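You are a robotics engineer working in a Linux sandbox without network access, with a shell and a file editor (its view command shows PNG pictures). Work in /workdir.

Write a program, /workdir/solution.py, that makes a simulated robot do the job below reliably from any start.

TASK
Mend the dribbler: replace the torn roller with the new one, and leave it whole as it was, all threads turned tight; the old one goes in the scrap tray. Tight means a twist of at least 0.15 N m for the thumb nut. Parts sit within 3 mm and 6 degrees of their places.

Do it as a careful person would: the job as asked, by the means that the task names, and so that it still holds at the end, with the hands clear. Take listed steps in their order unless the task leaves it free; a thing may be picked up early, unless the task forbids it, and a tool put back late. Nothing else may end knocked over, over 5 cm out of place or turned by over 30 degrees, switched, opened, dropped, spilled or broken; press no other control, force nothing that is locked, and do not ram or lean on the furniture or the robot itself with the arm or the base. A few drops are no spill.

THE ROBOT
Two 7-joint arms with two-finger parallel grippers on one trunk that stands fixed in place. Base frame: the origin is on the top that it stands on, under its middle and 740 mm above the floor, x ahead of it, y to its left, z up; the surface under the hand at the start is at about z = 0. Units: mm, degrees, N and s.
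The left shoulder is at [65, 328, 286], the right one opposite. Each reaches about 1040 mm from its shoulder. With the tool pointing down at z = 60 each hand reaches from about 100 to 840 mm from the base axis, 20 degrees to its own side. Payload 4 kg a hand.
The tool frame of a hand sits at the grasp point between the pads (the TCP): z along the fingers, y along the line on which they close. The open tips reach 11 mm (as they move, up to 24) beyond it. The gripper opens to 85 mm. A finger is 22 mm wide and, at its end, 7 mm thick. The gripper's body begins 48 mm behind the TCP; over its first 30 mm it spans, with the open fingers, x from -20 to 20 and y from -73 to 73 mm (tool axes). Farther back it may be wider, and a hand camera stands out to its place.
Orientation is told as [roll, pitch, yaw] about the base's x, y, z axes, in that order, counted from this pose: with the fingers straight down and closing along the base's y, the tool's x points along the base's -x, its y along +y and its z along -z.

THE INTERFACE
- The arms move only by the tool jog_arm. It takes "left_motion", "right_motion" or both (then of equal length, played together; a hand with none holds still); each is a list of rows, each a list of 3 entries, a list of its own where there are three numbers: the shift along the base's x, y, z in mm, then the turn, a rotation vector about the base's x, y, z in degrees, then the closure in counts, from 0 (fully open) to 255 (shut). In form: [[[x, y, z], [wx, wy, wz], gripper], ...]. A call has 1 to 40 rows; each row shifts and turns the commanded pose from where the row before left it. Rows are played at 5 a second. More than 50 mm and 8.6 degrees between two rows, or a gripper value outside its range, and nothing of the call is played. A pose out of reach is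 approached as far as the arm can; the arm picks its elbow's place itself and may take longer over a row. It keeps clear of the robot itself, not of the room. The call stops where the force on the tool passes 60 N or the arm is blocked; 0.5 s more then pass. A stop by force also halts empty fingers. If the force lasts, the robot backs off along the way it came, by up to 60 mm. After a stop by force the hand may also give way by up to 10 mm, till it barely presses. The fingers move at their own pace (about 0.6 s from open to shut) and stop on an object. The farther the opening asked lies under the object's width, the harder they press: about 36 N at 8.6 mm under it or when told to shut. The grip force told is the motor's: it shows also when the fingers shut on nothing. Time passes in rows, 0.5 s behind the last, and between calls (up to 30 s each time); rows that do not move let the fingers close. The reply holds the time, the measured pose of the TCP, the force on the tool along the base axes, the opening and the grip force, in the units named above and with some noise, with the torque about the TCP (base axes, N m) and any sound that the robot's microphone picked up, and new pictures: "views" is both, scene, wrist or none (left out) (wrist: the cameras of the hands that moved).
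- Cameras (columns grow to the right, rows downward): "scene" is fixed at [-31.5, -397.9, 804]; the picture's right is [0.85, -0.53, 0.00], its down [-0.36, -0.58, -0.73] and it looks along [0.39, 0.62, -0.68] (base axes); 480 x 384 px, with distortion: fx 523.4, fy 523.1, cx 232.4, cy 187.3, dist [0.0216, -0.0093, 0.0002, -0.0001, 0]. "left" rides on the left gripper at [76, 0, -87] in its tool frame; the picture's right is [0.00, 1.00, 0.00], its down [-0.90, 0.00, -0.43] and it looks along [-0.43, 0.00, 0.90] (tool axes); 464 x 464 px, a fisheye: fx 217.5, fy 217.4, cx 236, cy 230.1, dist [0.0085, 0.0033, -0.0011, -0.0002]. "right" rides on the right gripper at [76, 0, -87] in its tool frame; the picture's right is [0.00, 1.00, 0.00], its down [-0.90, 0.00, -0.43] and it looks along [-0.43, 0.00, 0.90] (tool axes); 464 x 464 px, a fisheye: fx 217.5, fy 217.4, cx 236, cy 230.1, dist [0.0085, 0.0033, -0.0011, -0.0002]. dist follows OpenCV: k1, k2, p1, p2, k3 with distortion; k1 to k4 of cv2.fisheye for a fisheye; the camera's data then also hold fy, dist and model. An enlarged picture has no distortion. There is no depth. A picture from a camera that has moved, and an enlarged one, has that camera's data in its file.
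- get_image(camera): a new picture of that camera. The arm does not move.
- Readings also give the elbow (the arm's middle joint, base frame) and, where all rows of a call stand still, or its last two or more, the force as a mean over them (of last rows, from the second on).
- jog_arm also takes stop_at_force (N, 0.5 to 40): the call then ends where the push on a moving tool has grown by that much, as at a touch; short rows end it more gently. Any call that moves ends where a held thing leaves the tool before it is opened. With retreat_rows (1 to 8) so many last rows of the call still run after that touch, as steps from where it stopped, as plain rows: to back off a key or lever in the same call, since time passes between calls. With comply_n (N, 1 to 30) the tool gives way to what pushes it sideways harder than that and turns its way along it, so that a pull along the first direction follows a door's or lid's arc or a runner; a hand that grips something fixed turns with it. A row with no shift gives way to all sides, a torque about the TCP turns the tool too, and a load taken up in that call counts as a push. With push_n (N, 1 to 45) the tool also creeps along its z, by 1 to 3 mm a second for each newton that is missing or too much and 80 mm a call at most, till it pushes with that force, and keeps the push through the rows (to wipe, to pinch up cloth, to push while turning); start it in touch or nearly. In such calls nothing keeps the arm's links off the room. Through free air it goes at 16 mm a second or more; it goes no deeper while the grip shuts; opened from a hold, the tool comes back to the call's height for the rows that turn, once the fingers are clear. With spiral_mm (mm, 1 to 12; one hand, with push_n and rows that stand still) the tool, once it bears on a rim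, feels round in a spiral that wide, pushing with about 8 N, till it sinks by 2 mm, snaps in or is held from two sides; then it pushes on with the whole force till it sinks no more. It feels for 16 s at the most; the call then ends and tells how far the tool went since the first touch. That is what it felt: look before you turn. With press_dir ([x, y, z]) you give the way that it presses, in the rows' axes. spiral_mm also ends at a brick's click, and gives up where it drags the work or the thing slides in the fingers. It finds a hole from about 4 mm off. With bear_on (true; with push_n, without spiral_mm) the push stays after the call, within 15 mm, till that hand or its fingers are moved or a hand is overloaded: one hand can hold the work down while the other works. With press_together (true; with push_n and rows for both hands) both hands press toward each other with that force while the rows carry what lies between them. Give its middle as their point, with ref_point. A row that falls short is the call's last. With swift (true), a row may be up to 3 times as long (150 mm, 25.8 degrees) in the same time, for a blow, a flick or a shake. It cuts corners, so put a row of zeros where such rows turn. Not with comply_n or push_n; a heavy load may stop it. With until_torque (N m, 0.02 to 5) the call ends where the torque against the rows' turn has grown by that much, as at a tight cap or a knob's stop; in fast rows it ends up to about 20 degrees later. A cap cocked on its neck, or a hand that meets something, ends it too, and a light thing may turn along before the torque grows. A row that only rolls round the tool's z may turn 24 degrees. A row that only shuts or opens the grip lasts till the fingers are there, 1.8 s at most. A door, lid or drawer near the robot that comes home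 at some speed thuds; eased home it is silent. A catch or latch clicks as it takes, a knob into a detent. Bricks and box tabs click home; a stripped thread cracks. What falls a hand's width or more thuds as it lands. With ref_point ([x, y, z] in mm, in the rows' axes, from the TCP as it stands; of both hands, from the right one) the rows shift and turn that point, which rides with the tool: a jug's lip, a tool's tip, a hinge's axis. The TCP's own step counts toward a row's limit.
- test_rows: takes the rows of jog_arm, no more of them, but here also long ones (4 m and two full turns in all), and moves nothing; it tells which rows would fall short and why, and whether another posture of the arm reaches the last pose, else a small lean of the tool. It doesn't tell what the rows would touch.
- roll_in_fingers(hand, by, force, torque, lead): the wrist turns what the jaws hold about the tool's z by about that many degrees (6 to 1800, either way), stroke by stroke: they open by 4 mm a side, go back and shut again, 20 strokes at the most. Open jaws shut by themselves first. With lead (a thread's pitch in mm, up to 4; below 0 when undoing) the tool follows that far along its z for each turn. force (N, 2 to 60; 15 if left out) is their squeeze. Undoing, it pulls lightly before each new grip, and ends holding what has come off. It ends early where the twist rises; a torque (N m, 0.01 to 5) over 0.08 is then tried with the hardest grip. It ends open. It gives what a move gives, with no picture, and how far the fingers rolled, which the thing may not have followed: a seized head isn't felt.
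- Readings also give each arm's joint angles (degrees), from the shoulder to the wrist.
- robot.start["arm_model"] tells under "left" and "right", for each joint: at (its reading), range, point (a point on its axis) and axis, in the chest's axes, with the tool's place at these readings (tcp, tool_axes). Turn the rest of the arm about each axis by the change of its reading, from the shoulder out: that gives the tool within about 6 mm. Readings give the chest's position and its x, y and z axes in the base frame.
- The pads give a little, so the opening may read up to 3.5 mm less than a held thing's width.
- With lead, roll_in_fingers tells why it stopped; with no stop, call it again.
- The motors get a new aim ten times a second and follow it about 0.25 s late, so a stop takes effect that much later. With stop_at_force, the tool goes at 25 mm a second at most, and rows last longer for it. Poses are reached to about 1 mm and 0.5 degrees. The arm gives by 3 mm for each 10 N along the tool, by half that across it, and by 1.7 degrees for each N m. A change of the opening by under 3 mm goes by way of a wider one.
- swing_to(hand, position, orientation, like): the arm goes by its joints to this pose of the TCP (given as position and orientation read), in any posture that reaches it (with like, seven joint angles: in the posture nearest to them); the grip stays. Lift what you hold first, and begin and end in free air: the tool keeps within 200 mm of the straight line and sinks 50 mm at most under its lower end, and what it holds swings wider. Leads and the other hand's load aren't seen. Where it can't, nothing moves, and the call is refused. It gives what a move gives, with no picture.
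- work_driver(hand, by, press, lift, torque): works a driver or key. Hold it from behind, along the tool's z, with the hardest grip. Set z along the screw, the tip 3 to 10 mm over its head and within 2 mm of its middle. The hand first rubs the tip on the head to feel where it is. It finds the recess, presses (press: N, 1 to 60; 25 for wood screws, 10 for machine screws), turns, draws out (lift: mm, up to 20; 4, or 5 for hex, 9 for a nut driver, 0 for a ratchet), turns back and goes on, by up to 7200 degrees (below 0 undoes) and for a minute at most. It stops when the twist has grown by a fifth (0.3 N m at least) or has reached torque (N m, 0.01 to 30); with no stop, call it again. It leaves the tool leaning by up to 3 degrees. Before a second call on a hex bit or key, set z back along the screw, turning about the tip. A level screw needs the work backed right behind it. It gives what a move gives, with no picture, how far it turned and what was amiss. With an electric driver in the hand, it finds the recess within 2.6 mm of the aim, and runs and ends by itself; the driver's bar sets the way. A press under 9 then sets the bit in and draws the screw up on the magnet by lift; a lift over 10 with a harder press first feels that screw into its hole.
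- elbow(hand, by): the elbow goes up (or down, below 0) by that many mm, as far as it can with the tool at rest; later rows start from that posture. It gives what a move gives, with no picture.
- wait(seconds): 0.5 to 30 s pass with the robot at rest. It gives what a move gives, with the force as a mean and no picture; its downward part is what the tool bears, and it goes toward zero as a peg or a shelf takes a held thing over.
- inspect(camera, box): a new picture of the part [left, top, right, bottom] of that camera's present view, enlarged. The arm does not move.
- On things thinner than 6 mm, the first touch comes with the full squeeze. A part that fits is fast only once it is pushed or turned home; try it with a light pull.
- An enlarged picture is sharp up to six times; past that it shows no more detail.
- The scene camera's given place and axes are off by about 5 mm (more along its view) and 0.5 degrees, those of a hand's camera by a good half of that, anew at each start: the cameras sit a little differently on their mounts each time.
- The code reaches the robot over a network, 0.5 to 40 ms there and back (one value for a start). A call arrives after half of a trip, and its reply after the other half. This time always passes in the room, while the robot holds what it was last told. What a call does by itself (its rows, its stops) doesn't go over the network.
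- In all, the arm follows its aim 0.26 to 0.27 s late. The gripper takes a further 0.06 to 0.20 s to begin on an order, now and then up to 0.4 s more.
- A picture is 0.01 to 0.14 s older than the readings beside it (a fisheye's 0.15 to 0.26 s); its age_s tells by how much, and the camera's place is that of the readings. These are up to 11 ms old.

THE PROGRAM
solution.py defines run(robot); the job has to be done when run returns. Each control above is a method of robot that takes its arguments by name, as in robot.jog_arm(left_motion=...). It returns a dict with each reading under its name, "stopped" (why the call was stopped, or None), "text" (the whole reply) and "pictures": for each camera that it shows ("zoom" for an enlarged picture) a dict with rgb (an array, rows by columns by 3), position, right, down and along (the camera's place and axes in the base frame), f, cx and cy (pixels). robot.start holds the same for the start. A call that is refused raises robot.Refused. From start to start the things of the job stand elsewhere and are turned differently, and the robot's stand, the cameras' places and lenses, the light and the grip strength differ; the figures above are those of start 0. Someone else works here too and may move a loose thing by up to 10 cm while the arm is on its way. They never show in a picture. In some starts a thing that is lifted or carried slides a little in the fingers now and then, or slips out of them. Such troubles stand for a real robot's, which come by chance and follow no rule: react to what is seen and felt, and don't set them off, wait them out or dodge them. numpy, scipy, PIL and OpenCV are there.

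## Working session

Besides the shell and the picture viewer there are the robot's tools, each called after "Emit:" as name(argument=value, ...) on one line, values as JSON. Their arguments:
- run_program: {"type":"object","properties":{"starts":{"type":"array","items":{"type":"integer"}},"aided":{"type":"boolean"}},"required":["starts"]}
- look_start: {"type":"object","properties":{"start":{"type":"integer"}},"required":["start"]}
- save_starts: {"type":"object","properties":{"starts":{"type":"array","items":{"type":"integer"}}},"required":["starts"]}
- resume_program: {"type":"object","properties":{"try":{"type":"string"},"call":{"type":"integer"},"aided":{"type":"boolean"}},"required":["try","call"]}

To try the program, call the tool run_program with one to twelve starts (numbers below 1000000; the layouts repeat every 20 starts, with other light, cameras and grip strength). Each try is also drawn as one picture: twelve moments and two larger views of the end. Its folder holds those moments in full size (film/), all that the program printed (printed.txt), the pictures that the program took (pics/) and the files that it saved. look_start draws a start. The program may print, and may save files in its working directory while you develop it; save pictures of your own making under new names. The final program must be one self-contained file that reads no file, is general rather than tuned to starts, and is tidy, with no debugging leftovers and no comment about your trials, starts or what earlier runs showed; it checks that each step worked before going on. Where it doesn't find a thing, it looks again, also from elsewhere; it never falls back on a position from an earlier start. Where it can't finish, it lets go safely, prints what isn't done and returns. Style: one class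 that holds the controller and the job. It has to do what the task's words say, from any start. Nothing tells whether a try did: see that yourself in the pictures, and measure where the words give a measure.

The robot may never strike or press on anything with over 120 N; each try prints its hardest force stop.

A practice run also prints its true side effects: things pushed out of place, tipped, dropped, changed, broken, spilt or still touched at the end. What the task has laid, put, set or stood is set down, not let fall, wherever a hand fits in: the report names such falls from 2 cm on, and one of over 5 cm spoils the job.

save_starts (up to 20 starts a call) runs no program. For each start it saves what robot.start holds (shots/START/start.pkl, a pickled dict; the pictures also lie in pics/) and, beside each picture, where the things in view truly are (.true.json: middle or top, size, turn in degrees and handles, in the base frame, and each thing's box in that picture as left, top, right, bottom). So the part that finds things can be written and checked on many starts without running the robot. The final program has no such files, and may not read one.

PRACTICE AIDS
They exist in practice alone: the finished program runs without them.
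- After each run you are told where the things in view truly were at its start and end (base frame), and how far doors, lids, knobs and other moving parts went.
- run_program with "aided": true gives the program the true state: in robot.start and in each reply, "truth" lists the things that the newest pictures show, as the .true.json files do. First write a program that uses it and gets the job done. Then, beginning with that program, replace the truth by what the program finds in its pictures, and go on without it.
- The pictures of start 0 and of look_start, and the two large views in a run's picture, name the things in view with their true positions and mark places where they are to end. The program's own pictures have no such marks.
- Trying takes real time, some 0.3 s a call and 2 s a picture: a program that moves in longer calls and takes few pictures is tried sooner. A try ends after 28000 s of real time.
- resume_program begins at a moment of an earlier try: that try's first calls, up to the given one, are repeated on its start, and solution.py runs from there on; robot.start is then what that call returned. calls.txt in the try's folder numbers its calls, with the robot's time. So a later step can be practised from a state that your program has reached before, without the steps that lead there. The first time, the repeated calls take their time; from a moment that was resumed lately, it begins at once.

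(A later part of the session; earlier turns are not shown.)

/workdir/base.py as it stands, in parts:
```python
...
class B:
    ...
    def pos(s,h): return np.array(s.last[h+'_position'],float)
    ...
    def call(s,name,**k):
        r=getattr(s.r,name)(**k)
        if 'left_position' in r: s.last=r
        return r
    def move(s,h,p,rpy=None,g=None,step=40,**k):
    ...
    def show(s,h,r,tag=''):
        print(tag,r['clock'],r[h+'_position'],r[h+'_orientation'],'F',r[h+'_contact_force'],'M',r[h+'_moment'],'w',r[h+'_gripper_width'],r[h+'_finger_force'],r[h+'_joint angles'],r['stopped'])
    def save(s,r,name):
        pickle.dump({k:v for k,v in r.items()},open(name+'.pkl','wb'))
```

Emit:
run_program(starts=[0], aided=true)

```text
start 0: the program ran to its end; ended at 23 s after 15 calls; force stops 0; side effects: none; picture: runs/002_start0/film.png
truly, at the start (base frame, mm): new roller middle [471.0, 82.0, 9.0], turned 40.0 degrees; bearing bridge middle [360.0, 100.0, 58.0], turned -90.0 degrees; thumb nut middle [372.0, 146.0, 62.0], turned -90.0 degrees; thumb nut middle [372.0, 54.0, 62.0], turned -90.0 degrees; torn roller middle [349.0, 100.0, 40.0], turned -90.0 degrees; scrap top [445.0, -135.0, 4.0], turned -90.0 degrees; roller rest middle [300.0, -90.0, 6.0], turned -90.0 degrees; scrap tray middle [445.0, -135.0, 15.0], turned -90.0 degrees; leaflet middle [612.0, 301.0, 133.0], turned -91.0 degrees
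truly, at the end (base frame, mm): new roller middle [453.0, 25.0, 9.0], turned 68.0 degrees; bearing bridge middle [360.0, 100.0, 58.0], turned -90.0 degrees; thumb nut middle [372.0, 146.0, 62.0], turned -90.0 degrees; thumb nut middle [372.0, 54.0, 62.0], turned -90.0 degrees; torn roller middle [349.0, 100.0, 40.0], turned -90.0 degrees; scrap top [445.0, -135.0, 4.0], turned -90.0 degrees; scrap tray middle [445.0, -135.0, 15.0], turned -90.0 degrees; roller rest middle [300.0, -90.0, 6.0], turned -90.0 degrees; leaflet middle [612.0, 301.0, 133.0], turned -91.0 degrees
[94.0, -36.8, 58.2, 144.0, 75.0, 50.5, 97.4] None
clock: 2.1
left_position: [400.2, 331.1, 230.5]
left_orientation: [-0.1, -35.1, 0.1]
left_contact_force: [-0.2, 0.7, -0.7]
left_mean force: [0.57, -0.23, -0.64]
left_moment: [-0.02, -0.01, -0.04]
left_gripper_width: 85.3
left_finger_force: 0.1
left_joint angles: [94.0, -36.8, 58.2, 144.0, 75.0, 50.5, 97.4]
left_elbow: [85.8, 576.2, 625.8]
right_position: [360.8, -106.6, 349.5]
right_orientation: [0.0, 0.0, 0.0]
right_contact_force: [0.4, -1.0, 1.1]
right_mean force: [-0.11, -0.43, 0.17]
right_moment: [0.02, 0.0, 0.02]
right_gripper_width: 85.0
right_finger_force: 0.1
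right_joint angles: [20.4, 9.6, -19.2, 88.7, 3.2, 82.2, 140.1]
right_elbow: [125.1, -310.3, 701.4]
left joints allow a turn about the tool's z of: [80.0, -360.0]
chest position: [0.0, 0.0, 285.9]
chest axes: [[1.0, 0.0, 0.0], [0.0, 1.0, 0.0], [0.0, 0.0, 1.0]]
1.46 times; it has an f, cx and cy of its own
{'position': array([288.1, 330.6, 257.8]), 'right': array([-6.0e-04,  1.0e+00, -1.1e-03]), 'down': array([0.4911, 0.0013, 0.8711]), 'along': array([ 8.711e-01, -1.000e-04, -4.911e-01]), 'f': 318.4, 'cx': 231.8, 'cy': 279.0, 'age_s': 0.197} (464, 464, 3)
 4.2 [298.9, 399.8, 329.7] [-0.1, 0.1, -0.2] F [0.2, 0.4, 0.1] M [0.03, 0.0, 0.02] w 85.3 0.1 [91.8, -44.0, 52.5, 110.9, 33.7, 97.9, 136.8] None
 6.7 [380.4, 101.4, 139.7] [0.0, 0.0, 0.0] F [0.0, 0.3, 0.4] M [-0.02, -0.02, 0.01] w 85.0 0.0 [42.3, 41.3, -19.4, 80.8, 14.6, 60.4, 115.5] None
 8.7 [298.8, 98.8, 75.7] [-0.1, -34.8, -0.1] F [0.7, -0.4, 1.0] M [-0.02, 0.0, -0.01] w 85.0 0.2 [98.8, 43.0, 25.4, 109.5, 37.0, 29.5, 66.9] None
 10.7 [359.9, 98.5, 179.3] [0.2, -0.1, 0.2] F [0.1, -0.7, -0.1] M [-0.03, -0.02, -0.01] w 85.0 0.0 [45.2, 36.3, -16.5, 81.4, 10.8, 63.6, 116.8] None
 14.1 [361.5, 39.5, 109.9] [0.2, -0.1, 90.0] F [-0.1, 0.1, 0.0] M [0.02, 0.01, 0.02] w 85.0 0.0 [15.1, 54.1, -65.3, 95.1, 52.8, 67.0, 175.9] None
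 17.4 [359.1, 100.1, 179.7] [0.0, -0.1, -0.1] F [-0.2, 0.2, 0.0] M [0.0, 0.0, 0.01] w 85.0 0.2 [30.3, 43.4, -46.1, 80.2, 32.0, 69.8, 100.3] None
 19.6 [329.4, -89.5, 90.4] [-0.3, 0.2, -0.1] F [-0.2, 0.7, 0.0] M [0.01, -0.01, -0.02] w 85.0 0.1 [9.7, 35.2, -45.1, 118.5, 37.7, 42.0, 100.7] None
 21.7 [471.4, 81.1, 139.9] [-0.2, 0.1, -0.1] F [-0.7, 0.5, -0.1] M [-0.01, 0.0, -0.03] w 85.0 0.1 [25.0, 52.5, -43.5, 68.9, 35.2, 71.7, 112.3] None
 23.1 [469.6, 80.6, 70.3] [0.2, -0.2, -0.1] F [-0.4, 0.5, 0.3] M [0.01, 0.02, 0.0] w 85.0 0.0 [25.2, 56.7, -41.0, 74.2, 38.2, 62.5, 109.4] None
```

```bash
cd /workdir; ls -R runs/002_start0; cat runs/002_start0/calls.txt; head -c 1500 runs/002_start0/printed.txt
```

```text
runs/002_start0:
calls.txt
film
film.png
pics
printed.txt
solution.py

runs/002_start0/film:
00_0s.png
01_0s.png
02_7s.png
03_7s.png
04_7s.png
05_14s.png
06_14s.png
07_20s.png
08_20s.png
09_20s.png
10_23s.png
11_23s.png

runs/002_start0/pics:
000_left.json
000_left.png
000_right.json
000_right.png
000_scene.json
000_scene.png
001_left.json
001_left.png
002_zoom.json
002_zoom.png
004_right.json
004_right.png
006_zoom.json
006_zoom.png
007_right.json
007_right.png
008_zoom.json
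008_zoom.png
010_right.json
010_right.png
012_zoom.json
012_zoom.png
014_right.json
014_right.png
017_right.json
017_right.png
018_zoom.json
018_zoom.png
1 2.1 s jog_arm
2 2.1 s inspect
3 4.2 s jog_arm
4 6.7 s jog_arm
5 6.7 s inspect
6 8.7 s jog_arm
7 8.7 s inspect
8 10.7 s jog_arm
9 14.1 s jog_arm
10 14.1 s inspect
11 17.4 s jog_arm
12 19.6 s jog_arm
13 21.7 s jog_arm
14 23.1 s jog_arm
15 23.1 s inspect
[{'name': 'new roller', 'centre': [471.0, 82.0, 9.0], 'size': [97.0, 18.0, 18.0], 'yaw': 40.0, 'tilt': 176, 'foot_top_z': [-1.0, 19.0]}, {'name': 'bearing bridge', 'centre': [360.0, 100.0, 58.0], 'size': [108.0, 46.0, 25.0], 'yaw': -90.0, 'tilt': 0, 'foot_top_z': [46.0, 71.0]}, {'name': 'thumb nut', 'centre': [372.0, 146.0, 62.0], 'size': [24.0, 24.0, 14.0], 'yaw': -90.0, 'tilt': 0, 'foot_top_z': [55.0, 69.0]}, {'name': 'thumb nut', 'centre': [372.0, 54.0, 62.0], 'size': [24.0, 24.0, 14.0], 'yaw': -90.0, 'tilt': 0, 'foot_top_z': [55.0, 69.0]}, {'name': 'torn roller', 'centre': [349.0, 100.0, 40.0], 'size': [97.0, 18.0, 18.0], 'yaw': -90.0, 'tilt': 0, 'foot_top_z': [31.0, 49.0]}, {'name': 'scrap', 'top': [445.0, -135.0, 4.0], 'size': [154.0, 94.0], 'yaw': -90.0}, {'name': 'roller rest', 'centre': [300.0, -90.0, 6.0], 'size': [70.0, 100.0, 11.0], 'yaw': -90.0, 'tilt': 0, 'foot_top_z': [0.0, 11.0]}, {'name': 'scrap tray', 'centre': [445.0, -135.0, 15.0], 'size': [160.0, 100.0, 30.0], 'yaw': -90.0, 'tilt': 0, 'foot_top_z': [0.0, 30.0]}, {'name': 'leaflet', 'centre': [612.0, 301.0, 133.0], 'size': [420.0, 193.0, 265.0], 'yaw': -91.0, 'tilt': 0, 'foot_top_z': [0.0, 265.0]}]
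 2.1 [400.2, 331.1, 230.5] [-0.1, -35.1, 0.1] F [-0.2, 0.7, -0.7] M [-0.02, -0.01, -0.04] w 85.3 0.1 [94.0, -36.8, 58.2, 144.0, 75.0, 50.5, 97.4] None
clock: 2.1
left_position: [400.2, 331.1, 230.5]
left_orientation: [-0.1, -35.1, 0.1]
left_contact_force: [-0.2, 0.7, -0.7]
left_mean force: [0.57, -0.23, -0.64]
l
```

View /workdir/runs/002_start0/film.png

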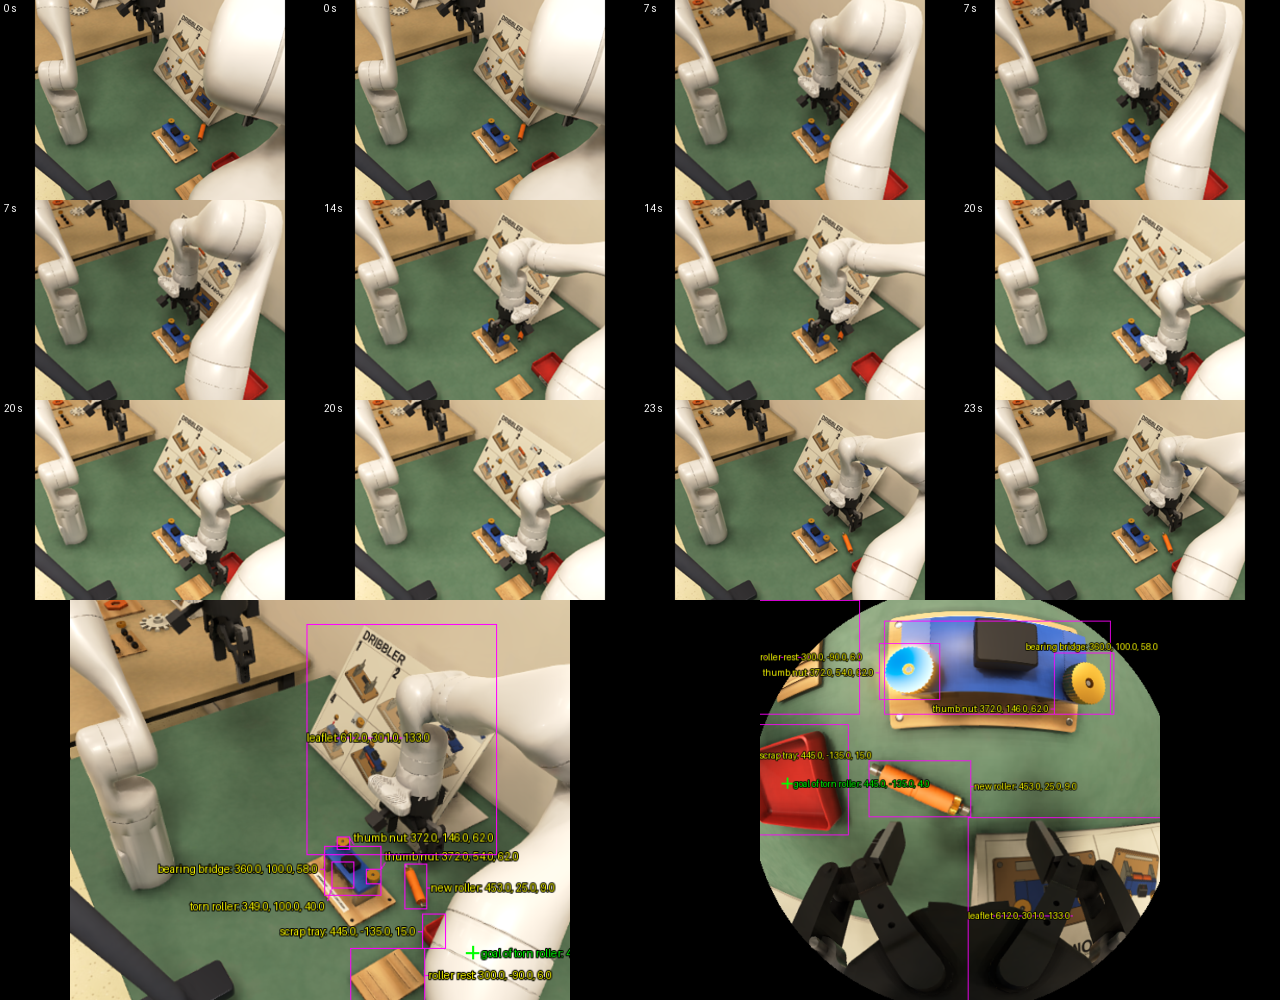

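```bash
cd /workdir; cat > mont.py <<'E'
import sys
from PIL import Image, ImageDraw
import os
def mont(files,out,cols=3,scale=1.0):
    ims=[Image.open(f).convert('RGB') for f in files]
    w=int(max(i.size[0] for i in ims)*scale);h=int(max(i.size[1] for i in ims)*scale)
    rows=(len(ims)+cols-1)//cols
    M=Image.new('RGB',(w*min(cols,len(ims)),h*rows))
    for i,im in enumerate(ims):
        im=im.resize((int(im.size[0]*scale),int(im.size[1]*scale)),Image.LANCZOS)
        ImageDraw.Draw(im).text((2,2),os.path.basename(files[i]),fill=(255,255,0))
        M.paste(im,((i%cols)*w,(i//cols)*h))
    M.save(out)
if __name__=='__main__':
    mont(sys.argv[4:],sys.argv[1],int(sys.argv[2]),float(sys.argv[3]))
E
cd runs/002_start0/pics; python3 ../../../mont.py /workdir/pics/m.png 2 1.7 002_zoom.png 006_zoom.png 008_zoom.png 012_zoom.png;  python3 ../../../mont.py /workdir/pics/m2.png 3 1.2 001_left.png 004_right.png 007_right.png 010_right.png 014_right.png 017_right.png
```

```text
(no output)
```

View /workdir/pics/m.png

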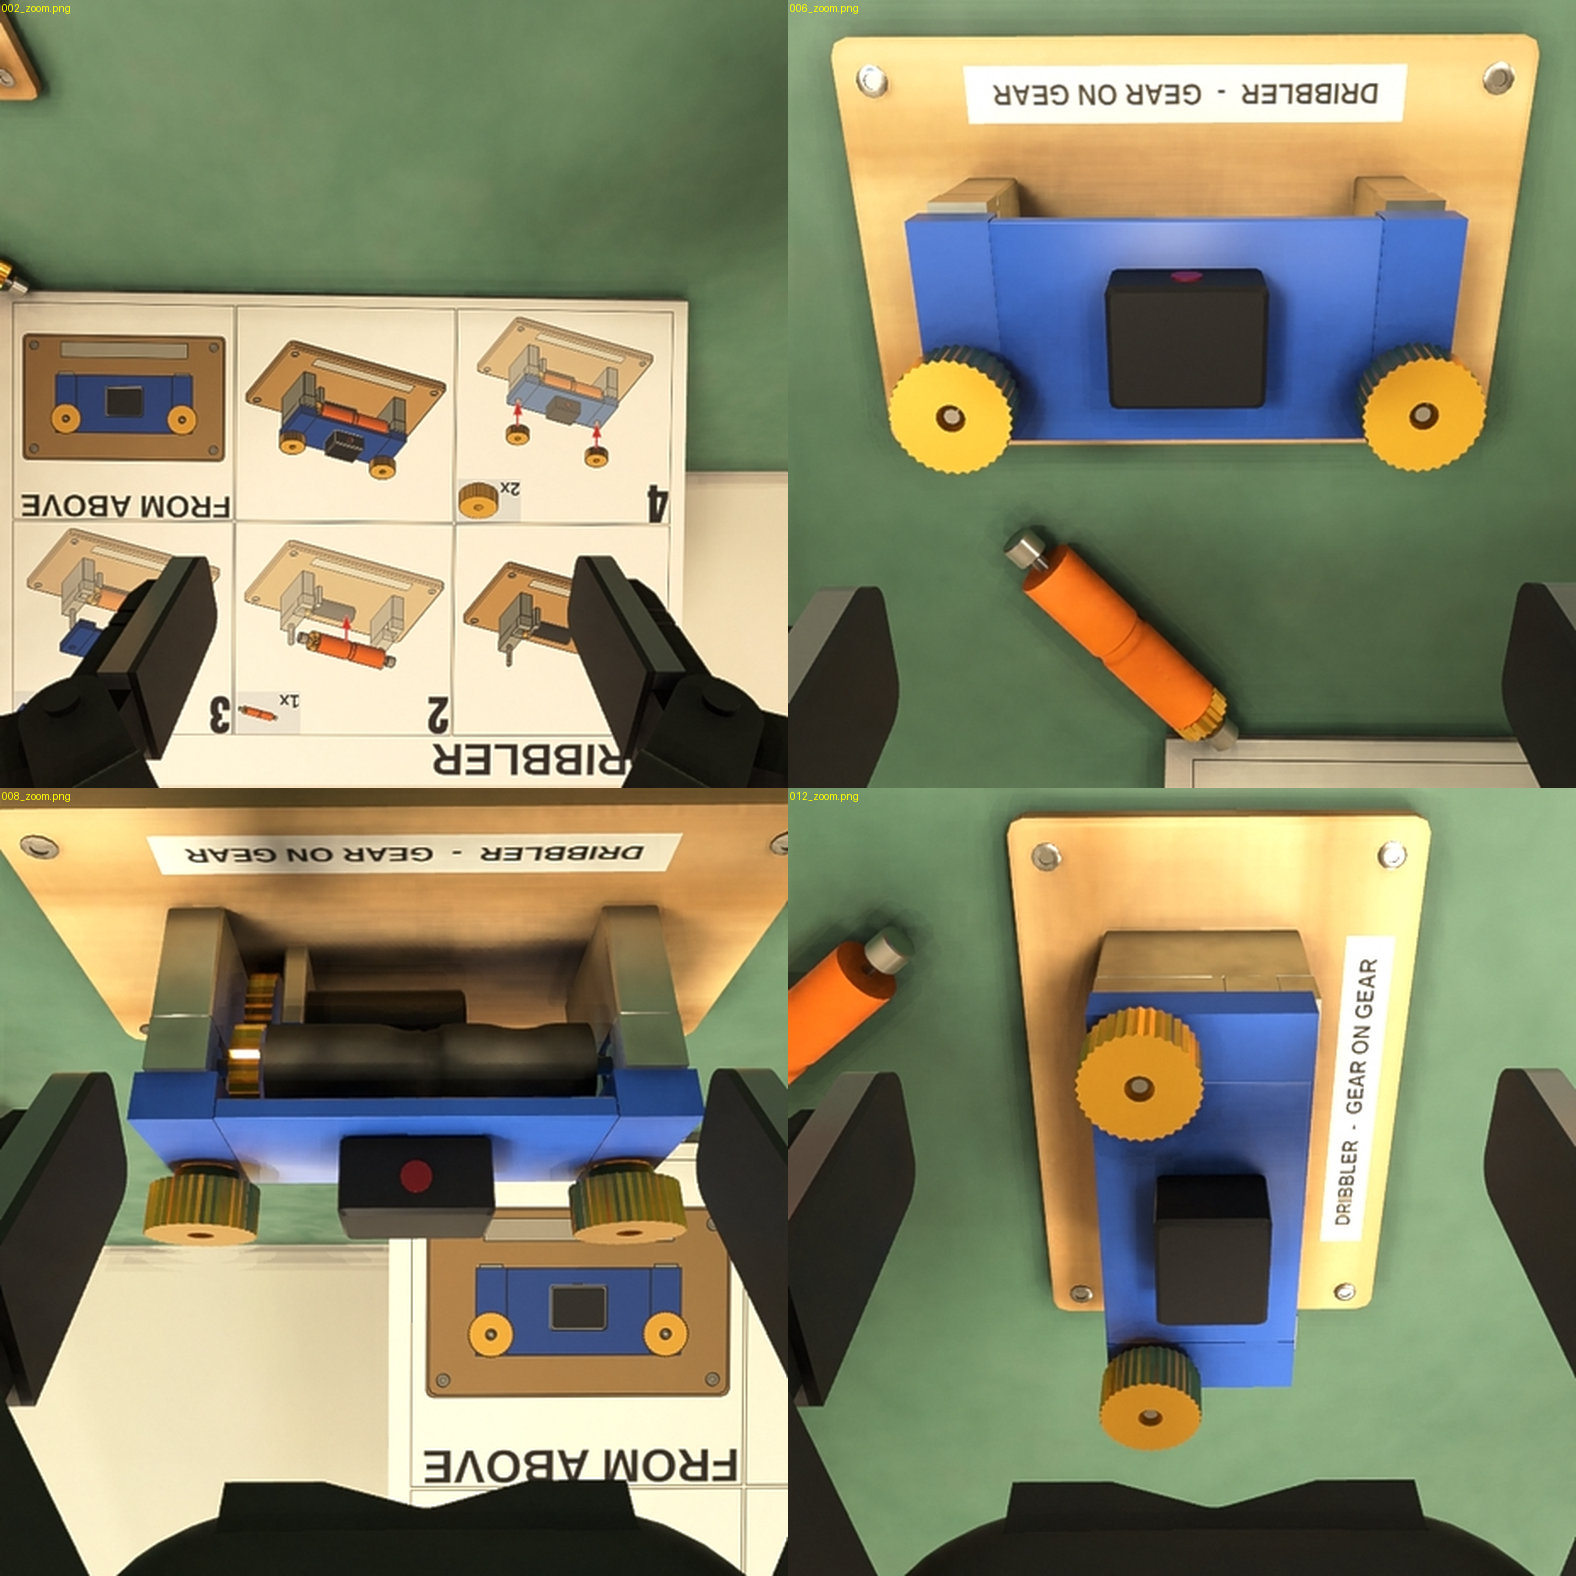

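View /workdir/pics/m2.png

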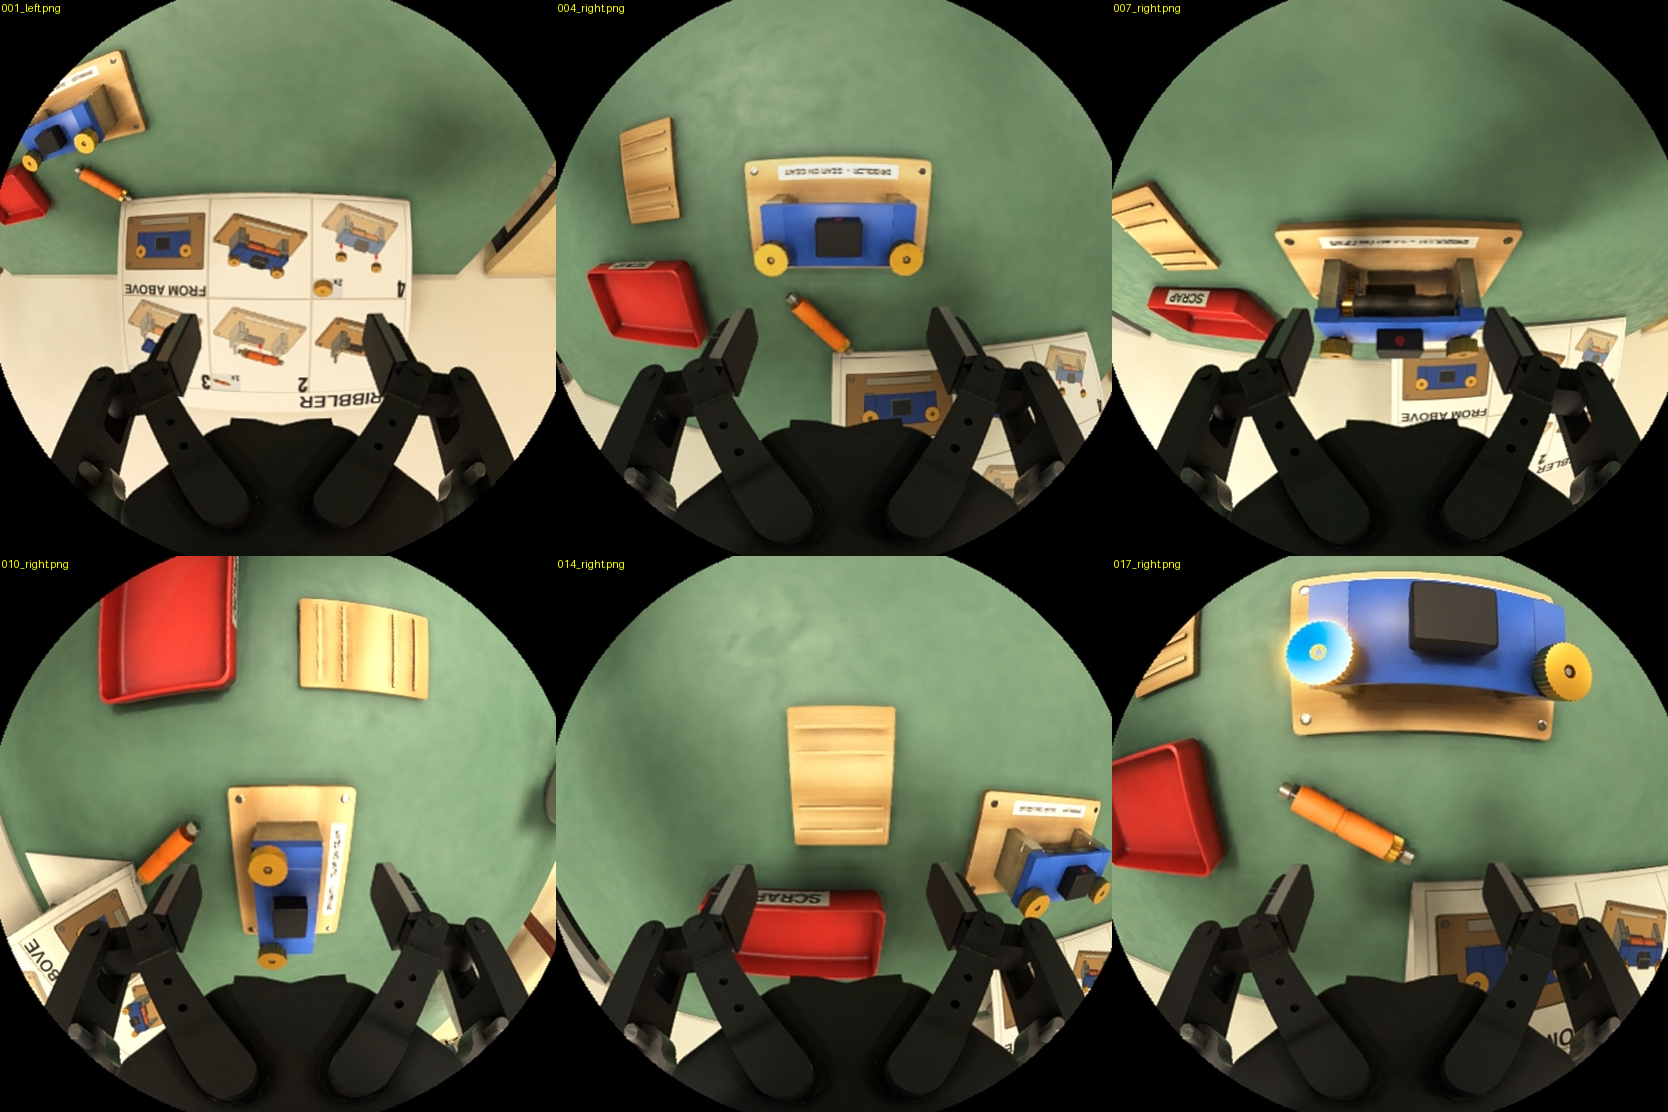

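```bash
cd /workdir; cat >> base.py <<'E'
    def truth(s,r,names=('nut',)):
        for t in r.get('truth',[]):
            if any(n in t['name'] for n in names): print('   T',t['name'],t.get('centre'),t.get('yaw'),t.get('tilt'),t.get('foot_top_z'))
    def grip(s,h,g,**k):
        s.g[h]=g
        r=s.call('jog_arm',**{h+'_motion':[[[0,0,0],[0,0,0],g]]},**k)
        s.show(h,r,'grip %d'%g)
        return r
    def short(s,r):
        print('\n'.join(l for l in r['text'].split('\n') if not l.startswith(('left_','right_','chest','clock'))))
E
cat base.py > solution.py; cat >> solution.py <<'E'
def run(robot):
    b=B(robot)
    b.move('left',[300,400,330],[0,0,0])
    b.move('right',[372,54,140],[0,0,0])
    for g in [50,100,130,160,190,220,255,140]:
        b.grip('right',g)
    b.move('right',[372,54,100],[0,0,0],views='wrist')
    r=b.move('right',[372,54,82],[0,0,0],views='wrist',stop_at_force=5)
    b.truth(r)
    for i in range(8):
        r=b.call('roll_in_fingers',hand='right',by=-360,lead=-1.0)
        b.show('right',r); b.short(r)
        r=robot.get_image(camera='right'); b.truth(r)
        if r and b.last['right_finger_force']>3: break
    robot.inspect(camera='right',box=[170,230,300,360])
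E
```

```text
(no output)
```

Emit:
run_program(starts=[0], aided=true)

```text
start 0: the program ran to its end; ended at 253 s after 27 calls; force stops 0; side effects: dr nut is still touched; picture: runs/003_start0/film.png
truly, at the start (base frame, mm): new roller middle [471.0, 82.0, 9.0], turned 40.0 degrees; bearing bridge middle [360.0, 100.0, 58.0], turned -90.0 degrees; thumb nut middle [372.0, 146.0, 62.0], turned -90.0 degrees; thumb nut middle [372.0, 54.0, 62.0], turned -90.0 degrees; torn roller middle [349.0, 100.0, 40.0], turned -90.0 degrees; scrap top [445.0, -135.0, 4.0], turned -90.0 degrees; roller rest middle [300.0, -90.0, 6.0], turned -90.0 degrees; scrap tray middle [445.0, -135.0, 15.0], turned -90.0 degrees; leaflet middle [612.0, 301.0, 133.0], turned -91.0 degrees
truly, at the end (base frame, mm): new roller middle [471.0, 82.0, 9.0], turned 40.0 degrees; bearing bridge middle [360.0, 100.0, 58.0], turned -90.0 degrees; thumb nut middle [372.0, 146.0, 62.0], turned -90.0 degrees; thumb nut middle [372.0, 53.0, 72.0], turned 156.0 degrees; torn roller middle [349.0, 100.0, 40.0], turned -90.0 degrees; scrap top [445.0, -135.0, 4.0], turned -90.0 degrees; roller rest middle [300.0, -90.0, 6.0], turned -90.0 degrees; scrap tray middle [445.0, -135.0, 15.0], turned -90.0 degrees; leaflet middle [612.0, 301.0, 133.0], turned -91.0 degrees
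[0.0, -0.01, -0.01] w 38.5 0.0 [40.0, 40.8, -17.1, 93.5, 14.9, 47.9, 116.8] stopped in row 2 (right hand): the force on the tool changed by as much as was asked; the commanded pose now lies on the row's line, as far along as the tool got
   T thumb nut [372.0, 146.0, 62.0] -90.0 0 [55.0, 69.0]
   T thumb nut [372.0, 54.0, 62.0] -90.0 0 [55.0, 69.0]
 51.5 [371.9, 53.8, 88.2] [0.0, -0.4, -0.2] F [-0.2, -0.9, -0.4] M [0.01, 0.02, 0.0] w 35.7 0.0 [33.1, 42.9, -29.1, 93.6, 25.9, 50.1, 107.3] None
fingers rolled: -360.0
strokes: 3
   T thumb nut [372.0, 146.0, 62.0] -90.0 0 [55.0, 69.0]
   T thumb nut [372.0, 54.0, 63.0] -90.0 0 [56.0, 70.0]
 87.6 [371.4, 53.6, 88.6] [0.6, -0.4, -0.5] F [-0.6, -0.8, -0.1] M [-0.01, 0.02, 0.01] w 35.7 0.1 [28.6, 44.7, -36.8, 94.0, 32.6, 51.6, 101.7] None
fingers rolled: -360.0
strokes: 3
   T thumb nut [372.0, 146.0, 62.0] -90.0 0 [55.0, 69.0]
   T thumb nut [372.0, 54.0, 64.0] -91.0 0 [57.0, 71.0]
 123.9 [372.6, 53.7, 89.6] [1.1, -0.6, -0.3] F [-0.2, 0.4, 0.5] M [-0.03, -0.03, -0.02] w 36.0 0.0 [26.6, 45.4, -39.8, 94.3, 35.2, 52.1, 99.9] None
fingers rolled: -360.0
strokes: 3
   T thumb nut [372.0, 146.0, 62.0] -90.0 0 [55.0, 69.0]
   T thumb nut [372.0, 54.0, 64.0] -91.0 0 [57.0, 71.0]
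 160.2 [371.7, 53.5, 90.8] [1.4, -0.5, -0.3] F [0.0, 0.2, 0.2] M [-0.03, -0.01, -0.01] w 35.7 0.0 [25.6, 45.7, -41.5, 94.6, 36.3, 52.4, 99.1] None
fingers rolled: -360.0
strokes: 3
   T thumb nut [372.0, 146.0, 62.0] -90.0 0 [55.0, 69.0]
   T thumb nut [372.0, 54.0, 65.0] -92.0 0 [58.0, 72.0]
 196.6 [371.6, 52.5, 92.7] [1.8, -0.1, -0.6] F [0.1, -0.3, -0.1] M [0.0, 0.01, -0.06] w 36.6 0.1 [24.5, 45.8, -42.7, 94.7, 36.6, 52.5, 98.8] None
fingers rolled: -360.0
strokes: 3
   T thumb nut [372.0, 146.0, 62.0] -90.0 0 [55.0, 69.0]
   T thumb nut [372.0, 54.0, 66.0] -95.0 0 [59.0, 73.0]
 233.0 [371.7, 53.0, 94.5] [2.5, 0.2, -0.2] F [0.5, -0.4, 0.3] M [0.0, 0.0, 0.0] w 36.4 0.0 [23.5, 45.9, -43.7, 94.9, 36.7, 52.4, 99.2] None
fingers rolled: -360.0
strokes: 3
   T thumb nut [372.0, 146.0, 62.0] -90.0 0 [55.0, 69.0]
   T thumb nut [372.0, 54.0, 67.0] -103.0 0 [60.0, 74.0]
 253.2 [372.3, 51.6, 99.6] [0.9, -2.8, 79.6] F [0.5, -0.5, 0.1] M [-0.02, 0.02, -0.08] w 23.4 36.1 [15.0, 54.2, -62.5, 94.6, 52.1, 62.2, 167.7] it has come off its thread and is still held
fingers rolled: -260.0
strokes: 2
stopped: it has come off its thread and is still held
   T thumb nut [372.0, 146.0, 62.0] -90.0 0 [55.0, 69.0]
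   T thumb nut [372.0, 53.0, 72.0] 156.0 5 [63.0, 80.0]
```

```bash
cd /workdir; head -14 runs/003_start0/printed.txt | cut -c1-150; ls runs/003_start0/pics/*.png; cd runs/003_start0/pics; python3 ../../../mont.py /workdir/pics/m.png 2 1.5 $(ls *_right.png | sed -n '2,3p') $(ls *_right.png | tail -1) *_zoom.png
```

```text
 1.8 [300.1, 400.1, 331.4] [0.0, 0.0, 0.0] F [-0.7, -0.2, -0.3] M [0.0, 0.0, -0.01] w 85.3 0.1 [95.0, -46.4, 51.2, 110.5, 35.1, 100.6, 132.9] None
 4.1 [371.6, 55.7, 139.4] [0.0, 0.0, 0.0] F [0.4, 0.1, 0.0] M [0.0, 0.02, -0.01] w 85.0 0.1 [38.7, 36.6, -19.6, 90.2, 14.1, 55.6, 117.3] None
grip 50 5.1 [371.6, 55.7, 139.4] [0.0, 0.0, 0.0] F [0.3, 0.9, 1.1] M [-0.02, 0.03, -0.01] w 68.0 0.0 [38.7, 36.6, -19.6, 90.2, 14.0, 55.6, 117.3] None
grip 100 6.2 [371.6, 55.6, 139.4] [0.0, 0.0, 0.0] F [-0.1, -0.7, -0.6] M [-0.02, 0.0, -0.01] w 51.8 0.1 [38.7, 36.6, -19.6, 90.2, 14.0, 55.6, 117.3] N
grip 130 7.1 [371.6, 55.6, 139.4] [0.0, 0.0, 0.0] F [-0.2, -0.2, -0.5] M [-0.01, 0.04, 0.03] w 42.1 0.0 [38.7, 36.6, -19.6, 90.2, 14.0, 55.6, 117.3] N
grip 160 8.5 [371.6, 55.6, 139.4] [0.0, 0.0, 0.0] F [0.4, 0.2, -0.1] M [0.0, 0.01, 0.01] w 31.9 0.0 [38.7, 36.6, -19.6, 90.2, 14.0, 55.6, 117.3] None
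grip 190 9.4 [371.6, 55.6, 139.4] [0.0, 0.0, 0.0] F [-0.1, 0.3, -0.6] M [-0.01, 0.0, 0.01] w 21.0 0.1 [38.7, 36.6, -19.6, 90.2, 14.0, 55.6, 117.3] Non
grip 220 10.3 [371.6, 55.6, 139.4] [0.0, 0.0, 0.0] F [0.3, 0.1, 0.6] M [0.0, 0.0, 0.0] w 11.2 0.1 [38.7, 36.6, -19.6, 90.2, 14.0, 55.6, 117.3] None
grip 255 11.3 [371.6, 55.6, 139.4] [0.0, 0.0, 0.0] F [0.3, 0.4, -0.1] M [-0.01, 0.03, 0.02] w 0.0 26.2 [38.7, 36.6, -19.6, 90.2, 14.0, 55.6, 117.3] No
grip 140 12.4 [371.6, 55.6, 139.4] [0.0, 0.0, 0.0] F [0.2, 0.0, -0.4] M [0.0, 0.01, -0.04] w 38.5 0.1 [38.7, 36.6, -19.6, 90.2, 14.0, 55.6, 117.3] Non
 13.6 [370.6, 54.0, 100.3] [0.0, 0.0, 0.0] F [0.3, 0.3, 0.3] M [0.0, -0.01, 0.02] w 38.5 0.2 [40.1, 39.4, -17.3, 93.1, 14.3, 49.7, 117.1] None
 15.0 [372.9, 53.9, 87.0] [0.0, 0.0, 0.0] F [0.2, -0.1, 0.8] M [0.0, -0.01, -0.01] w 38.5 0.0 [40.0, 40.8, -17.1, 93.5, 14.9, 47.9, 116.8] stopped in 
   T thumb nut [372.0, 146.0, 62.0] -90.0 0 [55.0, 69.0]
   T thumb nut [372.0, 54.0, 62.0] -90.0 0 [55.0, 69.0]
runs/003_start0/pics/000_left.png
runs/003_start0/pics/000_right.png
runs/003_start0/pics/000_scene.png
runs/003_start0/pics/013_right.png
runs/003_start0/pics/014_right.png
runs/003_start0/pics/017_right.png
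runs/003_start0/pics/020_right.png
runs/003_start0/pics/023_right.png
runs/003_start0/pics/026_right.png
runs/003_start0/pics/029_right.png
runs/003_start0/pics/032_right.png
runs/003_start0/pics/035_right.png
runs/003_start0/pics/036_zoom.png
```

View /workdir/pics/m.png

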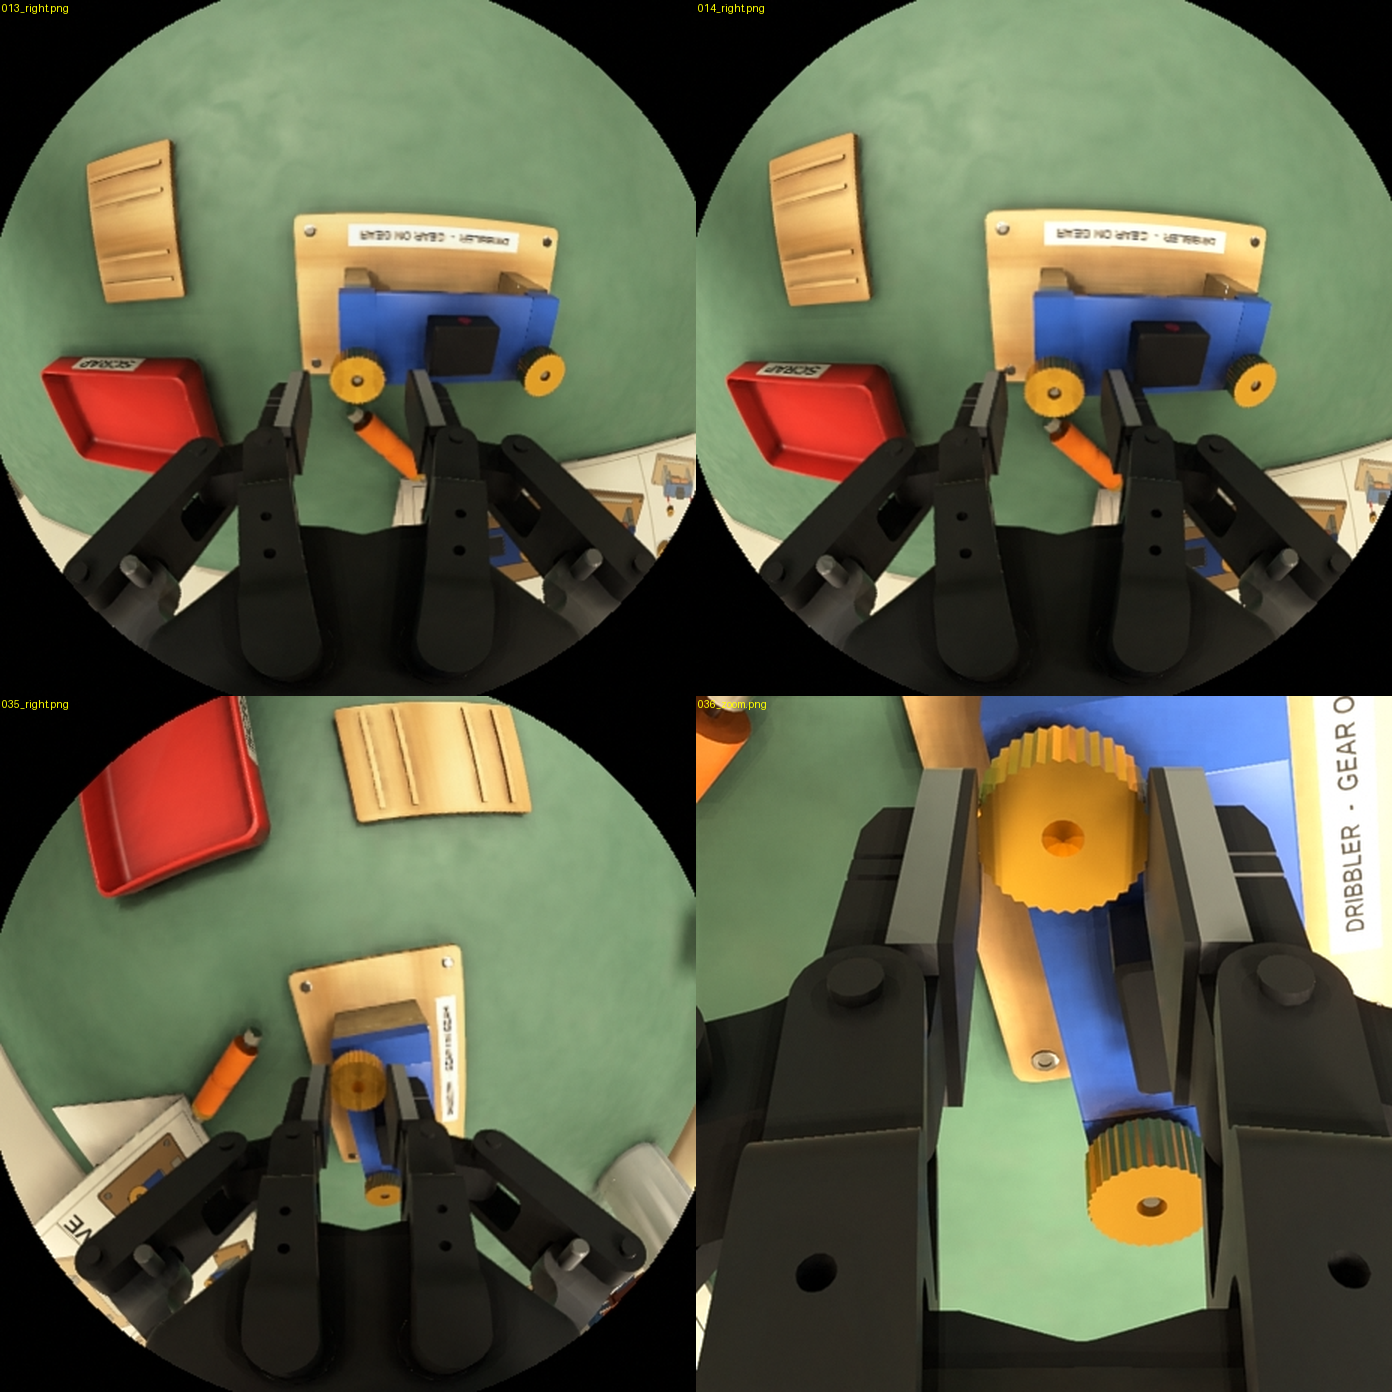

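```bash
cd /workdir; cat >> base.py <<'E'
    def rows(s,h,rows,tag='',**k):
        r=s.call('jog_arm',**{h+'_motion':rows},**k)
        s.g[h]=rows[-1][2]
        s.show(h,r,tag); return r
    def goto(s,h,p,rpy,tol=0.3,**k):
        for i in range(4):
            r=s.move(h,p,rpy,**k)
            if np.linalg.norm(s.pos(h)-p)<tol: break
        return r
def _show(s,h,r,tag=''):
    print(tag,r['clock'],r[h+'_position'],r[h+'_orientation'],'F',r.get(h+'_mean force',r[h+'_contact_force']),'M',r[h+'_moment'],'w',r[h+'_gripper_width'],r[h+'_finger_force'],'j',r[h+'_joint angles'][0],r[h+'_joint angles'][6],(r['stopped'] or '')[:70])
B.show=_show
Z=[0,0,0]
E
cat base.py > solution.py; cat >> solution.py <<'E'
def run(robot):
    b=B(robot); h='right'
    b.move('left',[300,400,330],[0,0,0])
    b.goto('right',[372,54,140],[0,0,0],g=165)
    for d in [[1,0,0],[1,0,0],[-1,0,0],[-1,0,0],[0,.5,0],[0,.5,0],[0,-.5,0],[0,-.5,0],[0,0,-20],[0,0,20],[20,0,0],[-20,0,0],[0,0,0]]:
        b.rows(h,[[d,Z,165],[Z,Z,165]],str(d))
    for i in range(3):
        b.rows(h,[[Z,[0,0,-22.5],165]]*4,'roll')
    b.goto(h,[372,54,100],[0,0,-270])
    b.move(h,[372,54,83],stop_at_force=6,step=4)
    for k in range(9):
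        b.grip(h,255)
        r=b.rows(h,[[Z,[0,0,20],255]]*3,'turn')
        b.rows(h,[[Z,[0,0,20],255]]*5+[[[0,0,.6],Z,255]]+[[Z,[0,0,20],255]]*7+[[Z,Z,255]]*3,'turn')
        r=b.rows(h,[[[0,0,2],Z,255]]+[[Z,Z,255]]*3,'pull',views='wrist'); b.truth(r)
        if r['right_mean force'][2]>-2: break
        b.rows(h,[[[0,0,-2],Z,255],[Z,Z,162],[Z,Z,162],[Z,Z,162]]+[[Z,[0,0,-20],162]]*15,'back')
    robot.inspect(camera='right',box=[170,230,300,360])
E
```

```text
(no output)
```

Emit:
run_program(starts=[0], aided=true)

```text
start 0: the program ran to its end; ended at 138 s after 66 calls; force stops 0; side effects: dr nut is still touched; picture: runs/004_start0/film.png
truly, at the start (base frame, mm): new roller middle [471.0, 82.0, 9.0], turned 40.0 degrees; bearing bridge middle [360.0, 100.0, 58.0], turned -90.0 degrees; thumb nut middle [372.0, 146.0, 62.0], turned -90.0 degrees; thumb nut middle [372.0, 54.0, 62.0], turned -90.0 degrees; torn roller middle [349.0, 100.0, 40.0], turned -90.0 degrees; scrap top [445.0, -135.0, 4.0], turned -90.0 degrees; roller rest middle [300.0, -90.0, 6.0], turned -90.0 degrees; scrap tray middle [445.0, -135.0, 15.0], turned -90.0 degrees; leaflet middle [612.0, 301.0, 133.0], turned -91.0 degrees
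truly, at the end (base frame, mm): new roller middle [471.0, 82.0, 9.0], turned 40.0 degrees; bearing bridge middle [360.0, 100.0, 58.0], turned -90.0 degrees; thumb nut middle [372.0, 146.0, 62.0], turned -90.0 degrees; thumb nut middle [372.0, 54.0, 70.0], turned 146.0 degrees; torn roller middle [349.0, 100.0, 40.0], turned -90.0 degrees; scrap top [445.0, -135.0, 4.0], turned -90.0 degrees; roller rest middle [300.0, -90.0, 6.0], turned -90.0 degrees; scrap tray middle [445.0, -135.0, 15.0], turned -90.0 degrees; leaflet middle [612.0, 301.0, 133.0], turned -91.0 degrees
, -0.03] w 24.1 35.7 j 71.1 -57.0 
turn 94.2 [371.9, 54.0, 85.7] [-0.2, -0.1, 30.1] F [-1.04, 0.65, -3.26] M [0.02, 0.01, 0.02] w 24.1 35.7 j 15.5 111.9 
pull 95.5 [371.9, 54.0, 85.7] [-0.2, -0.1, 30.1] F [-0.04, 0.74, -5.75] M [0.03, 0.01, 0.03] w 24.1 35.8 j 15.5 111.9 
   T thumb nut [372.0, 146.0, 62.0] -90.0 0 [55.0, 69.0]
   T thumb nut [372.0, 54.0, 65.0] -32.0 0 [58.0, 72.0]
back 101.2 [371.3, 55.1, 87.0] [-0.5, 0.0, 89.9] F [-0.3, 0.7, 0.7] M [-0.04, 0.01, 0.0] w 30.9 0.0 j 89.2 -94.3 
grip 255 102.1 [371.9, 54.5, 87.3] [0.0, 0.1, 90.0] F [0.75, 0.19, 0.77] M [0.01, 0.0, -0.02] w 24.2 35.9 j 88.7 -94.3 
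turn 103.3 [371.6, 54.4, 87.3] [0.0, 0.3, 150.4] F [0.1, 0.6, 3.6] M [-0.03, -0.05, 0.0] w 24.2 35.5 j 70.2 -58.5 
turn 107.9 [372.2, 54.4, 87.8] [-0.1, 0.2, 30.2] F [-0.5, -0.5, 2.26] M [-0.01, 0.05, -0.03] w 24.2 35.5 j 17.0 115.8 
pull 109.3 [372.2, 54.4, 87.8] [-0.1, 0.2, 30.2] F [0.24, 0.62, -2.58] M [-0.02, 0.0, 0.01] w 24.2 35.9 j 17.0 115.7 
   T thumb nut [372.0, 146.0, 62.0] -90.0 0 [55.0, 69.0]
   T thumb nut [372.0, 54.0, 66.0] -93.0 0 [59.0, 73.0]
back 115.2 [371.7, 55.5, 86.8] [-0.2, 0.3, 90.1] F [0.6, 0.2, 0.0] M [0.02, -0.01, 0.0] w 31.0 0.1 j 88.9 -94.5 
grip 255 116.1 [372.0, 55.0, 86.7] [-0.1, 0.3, 90.1] F [-0.23, -0.3, 0.03] M [-0.02, 0.02, -0.01] w 24.0 35.6 j 88.8 -94.5 
turn 117.3 [371.3, 54.5, 86.6] [0.1, 0.1, 150.2] F [-0.3, 0.1, -0.5] M [-0.03, -0.04, 0.0] w 24.0 35.7 j 70.2 -58.6 
turn 121.9 [372.7, 54.6, 87.2] [-0.1, -0.2, 30.2] F [1.69, 1.39, -0.09] M [-0.03, -0.04, -0.02] w 24.0 36.2 j 16.6 114.4 
pull 123.2 [372.6, 54.6, 87.2] [-0.2, -0.2, 30.1] F [3.26, 2.64, -3.97] M [-0.08, -0.12, 0.01] w 24.0 36.4 j 16.6 114.3 
   T thumb nut [372.0, 146.0, 62.0] -90.0 0 [55.0, 69.0]
   T thumb nut [372.0, 54.0, 67.0] -154.0 0 [60.0, 74.0]
back 129.2 [370.9, 54.4, 87.1] [-0.3, 0.0, 89.9] F [0.2, -0.5, -0.1] M [0.05, 0.01, 0.02] w 30.7 0.0 j 87.1 -97.4 
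grip 255 130.4 [371.9, 54.4, 86.9] [-0.3, 0.0, 89.9] F [1.58, 0.34, -0.17] M [0.05, -0.01, 0.0] w 24.4 35.2 j 87.0 -97.4 
turn 131.6 [371.5, 54.2, 87.0] [0.0, 0.2, 150.2] F [1.1, 0.0, 0.7] M [-0.03, -0.09, 0.02] w 24.4 36.2 j 66.0 -63.6 
turn 136.2 [372.1, 54.2, 87.9] [-0.2, 0.0, 29.9] F [0.01, -0.13, -0.29] M [-0.01, 0.0, 0.01] w 24.4 36.2 j 17.6 116.0 
pull 137.6 [372.2, 54.2, 90.0] [-0.2, 0.0, 29.9] F [0.44, -0.01, -0.4] M [-0.01, 0.0, -0.01] w 24.4 35.5 j 17.5 116.1 
   T thumb nut [372.0, 146.0, 62.0] -90.0 0 [55.0, 69.0]
   T thumb nut [372.0, 54.0, 70.0] 146.0 0 [63.0, 77.0]
```

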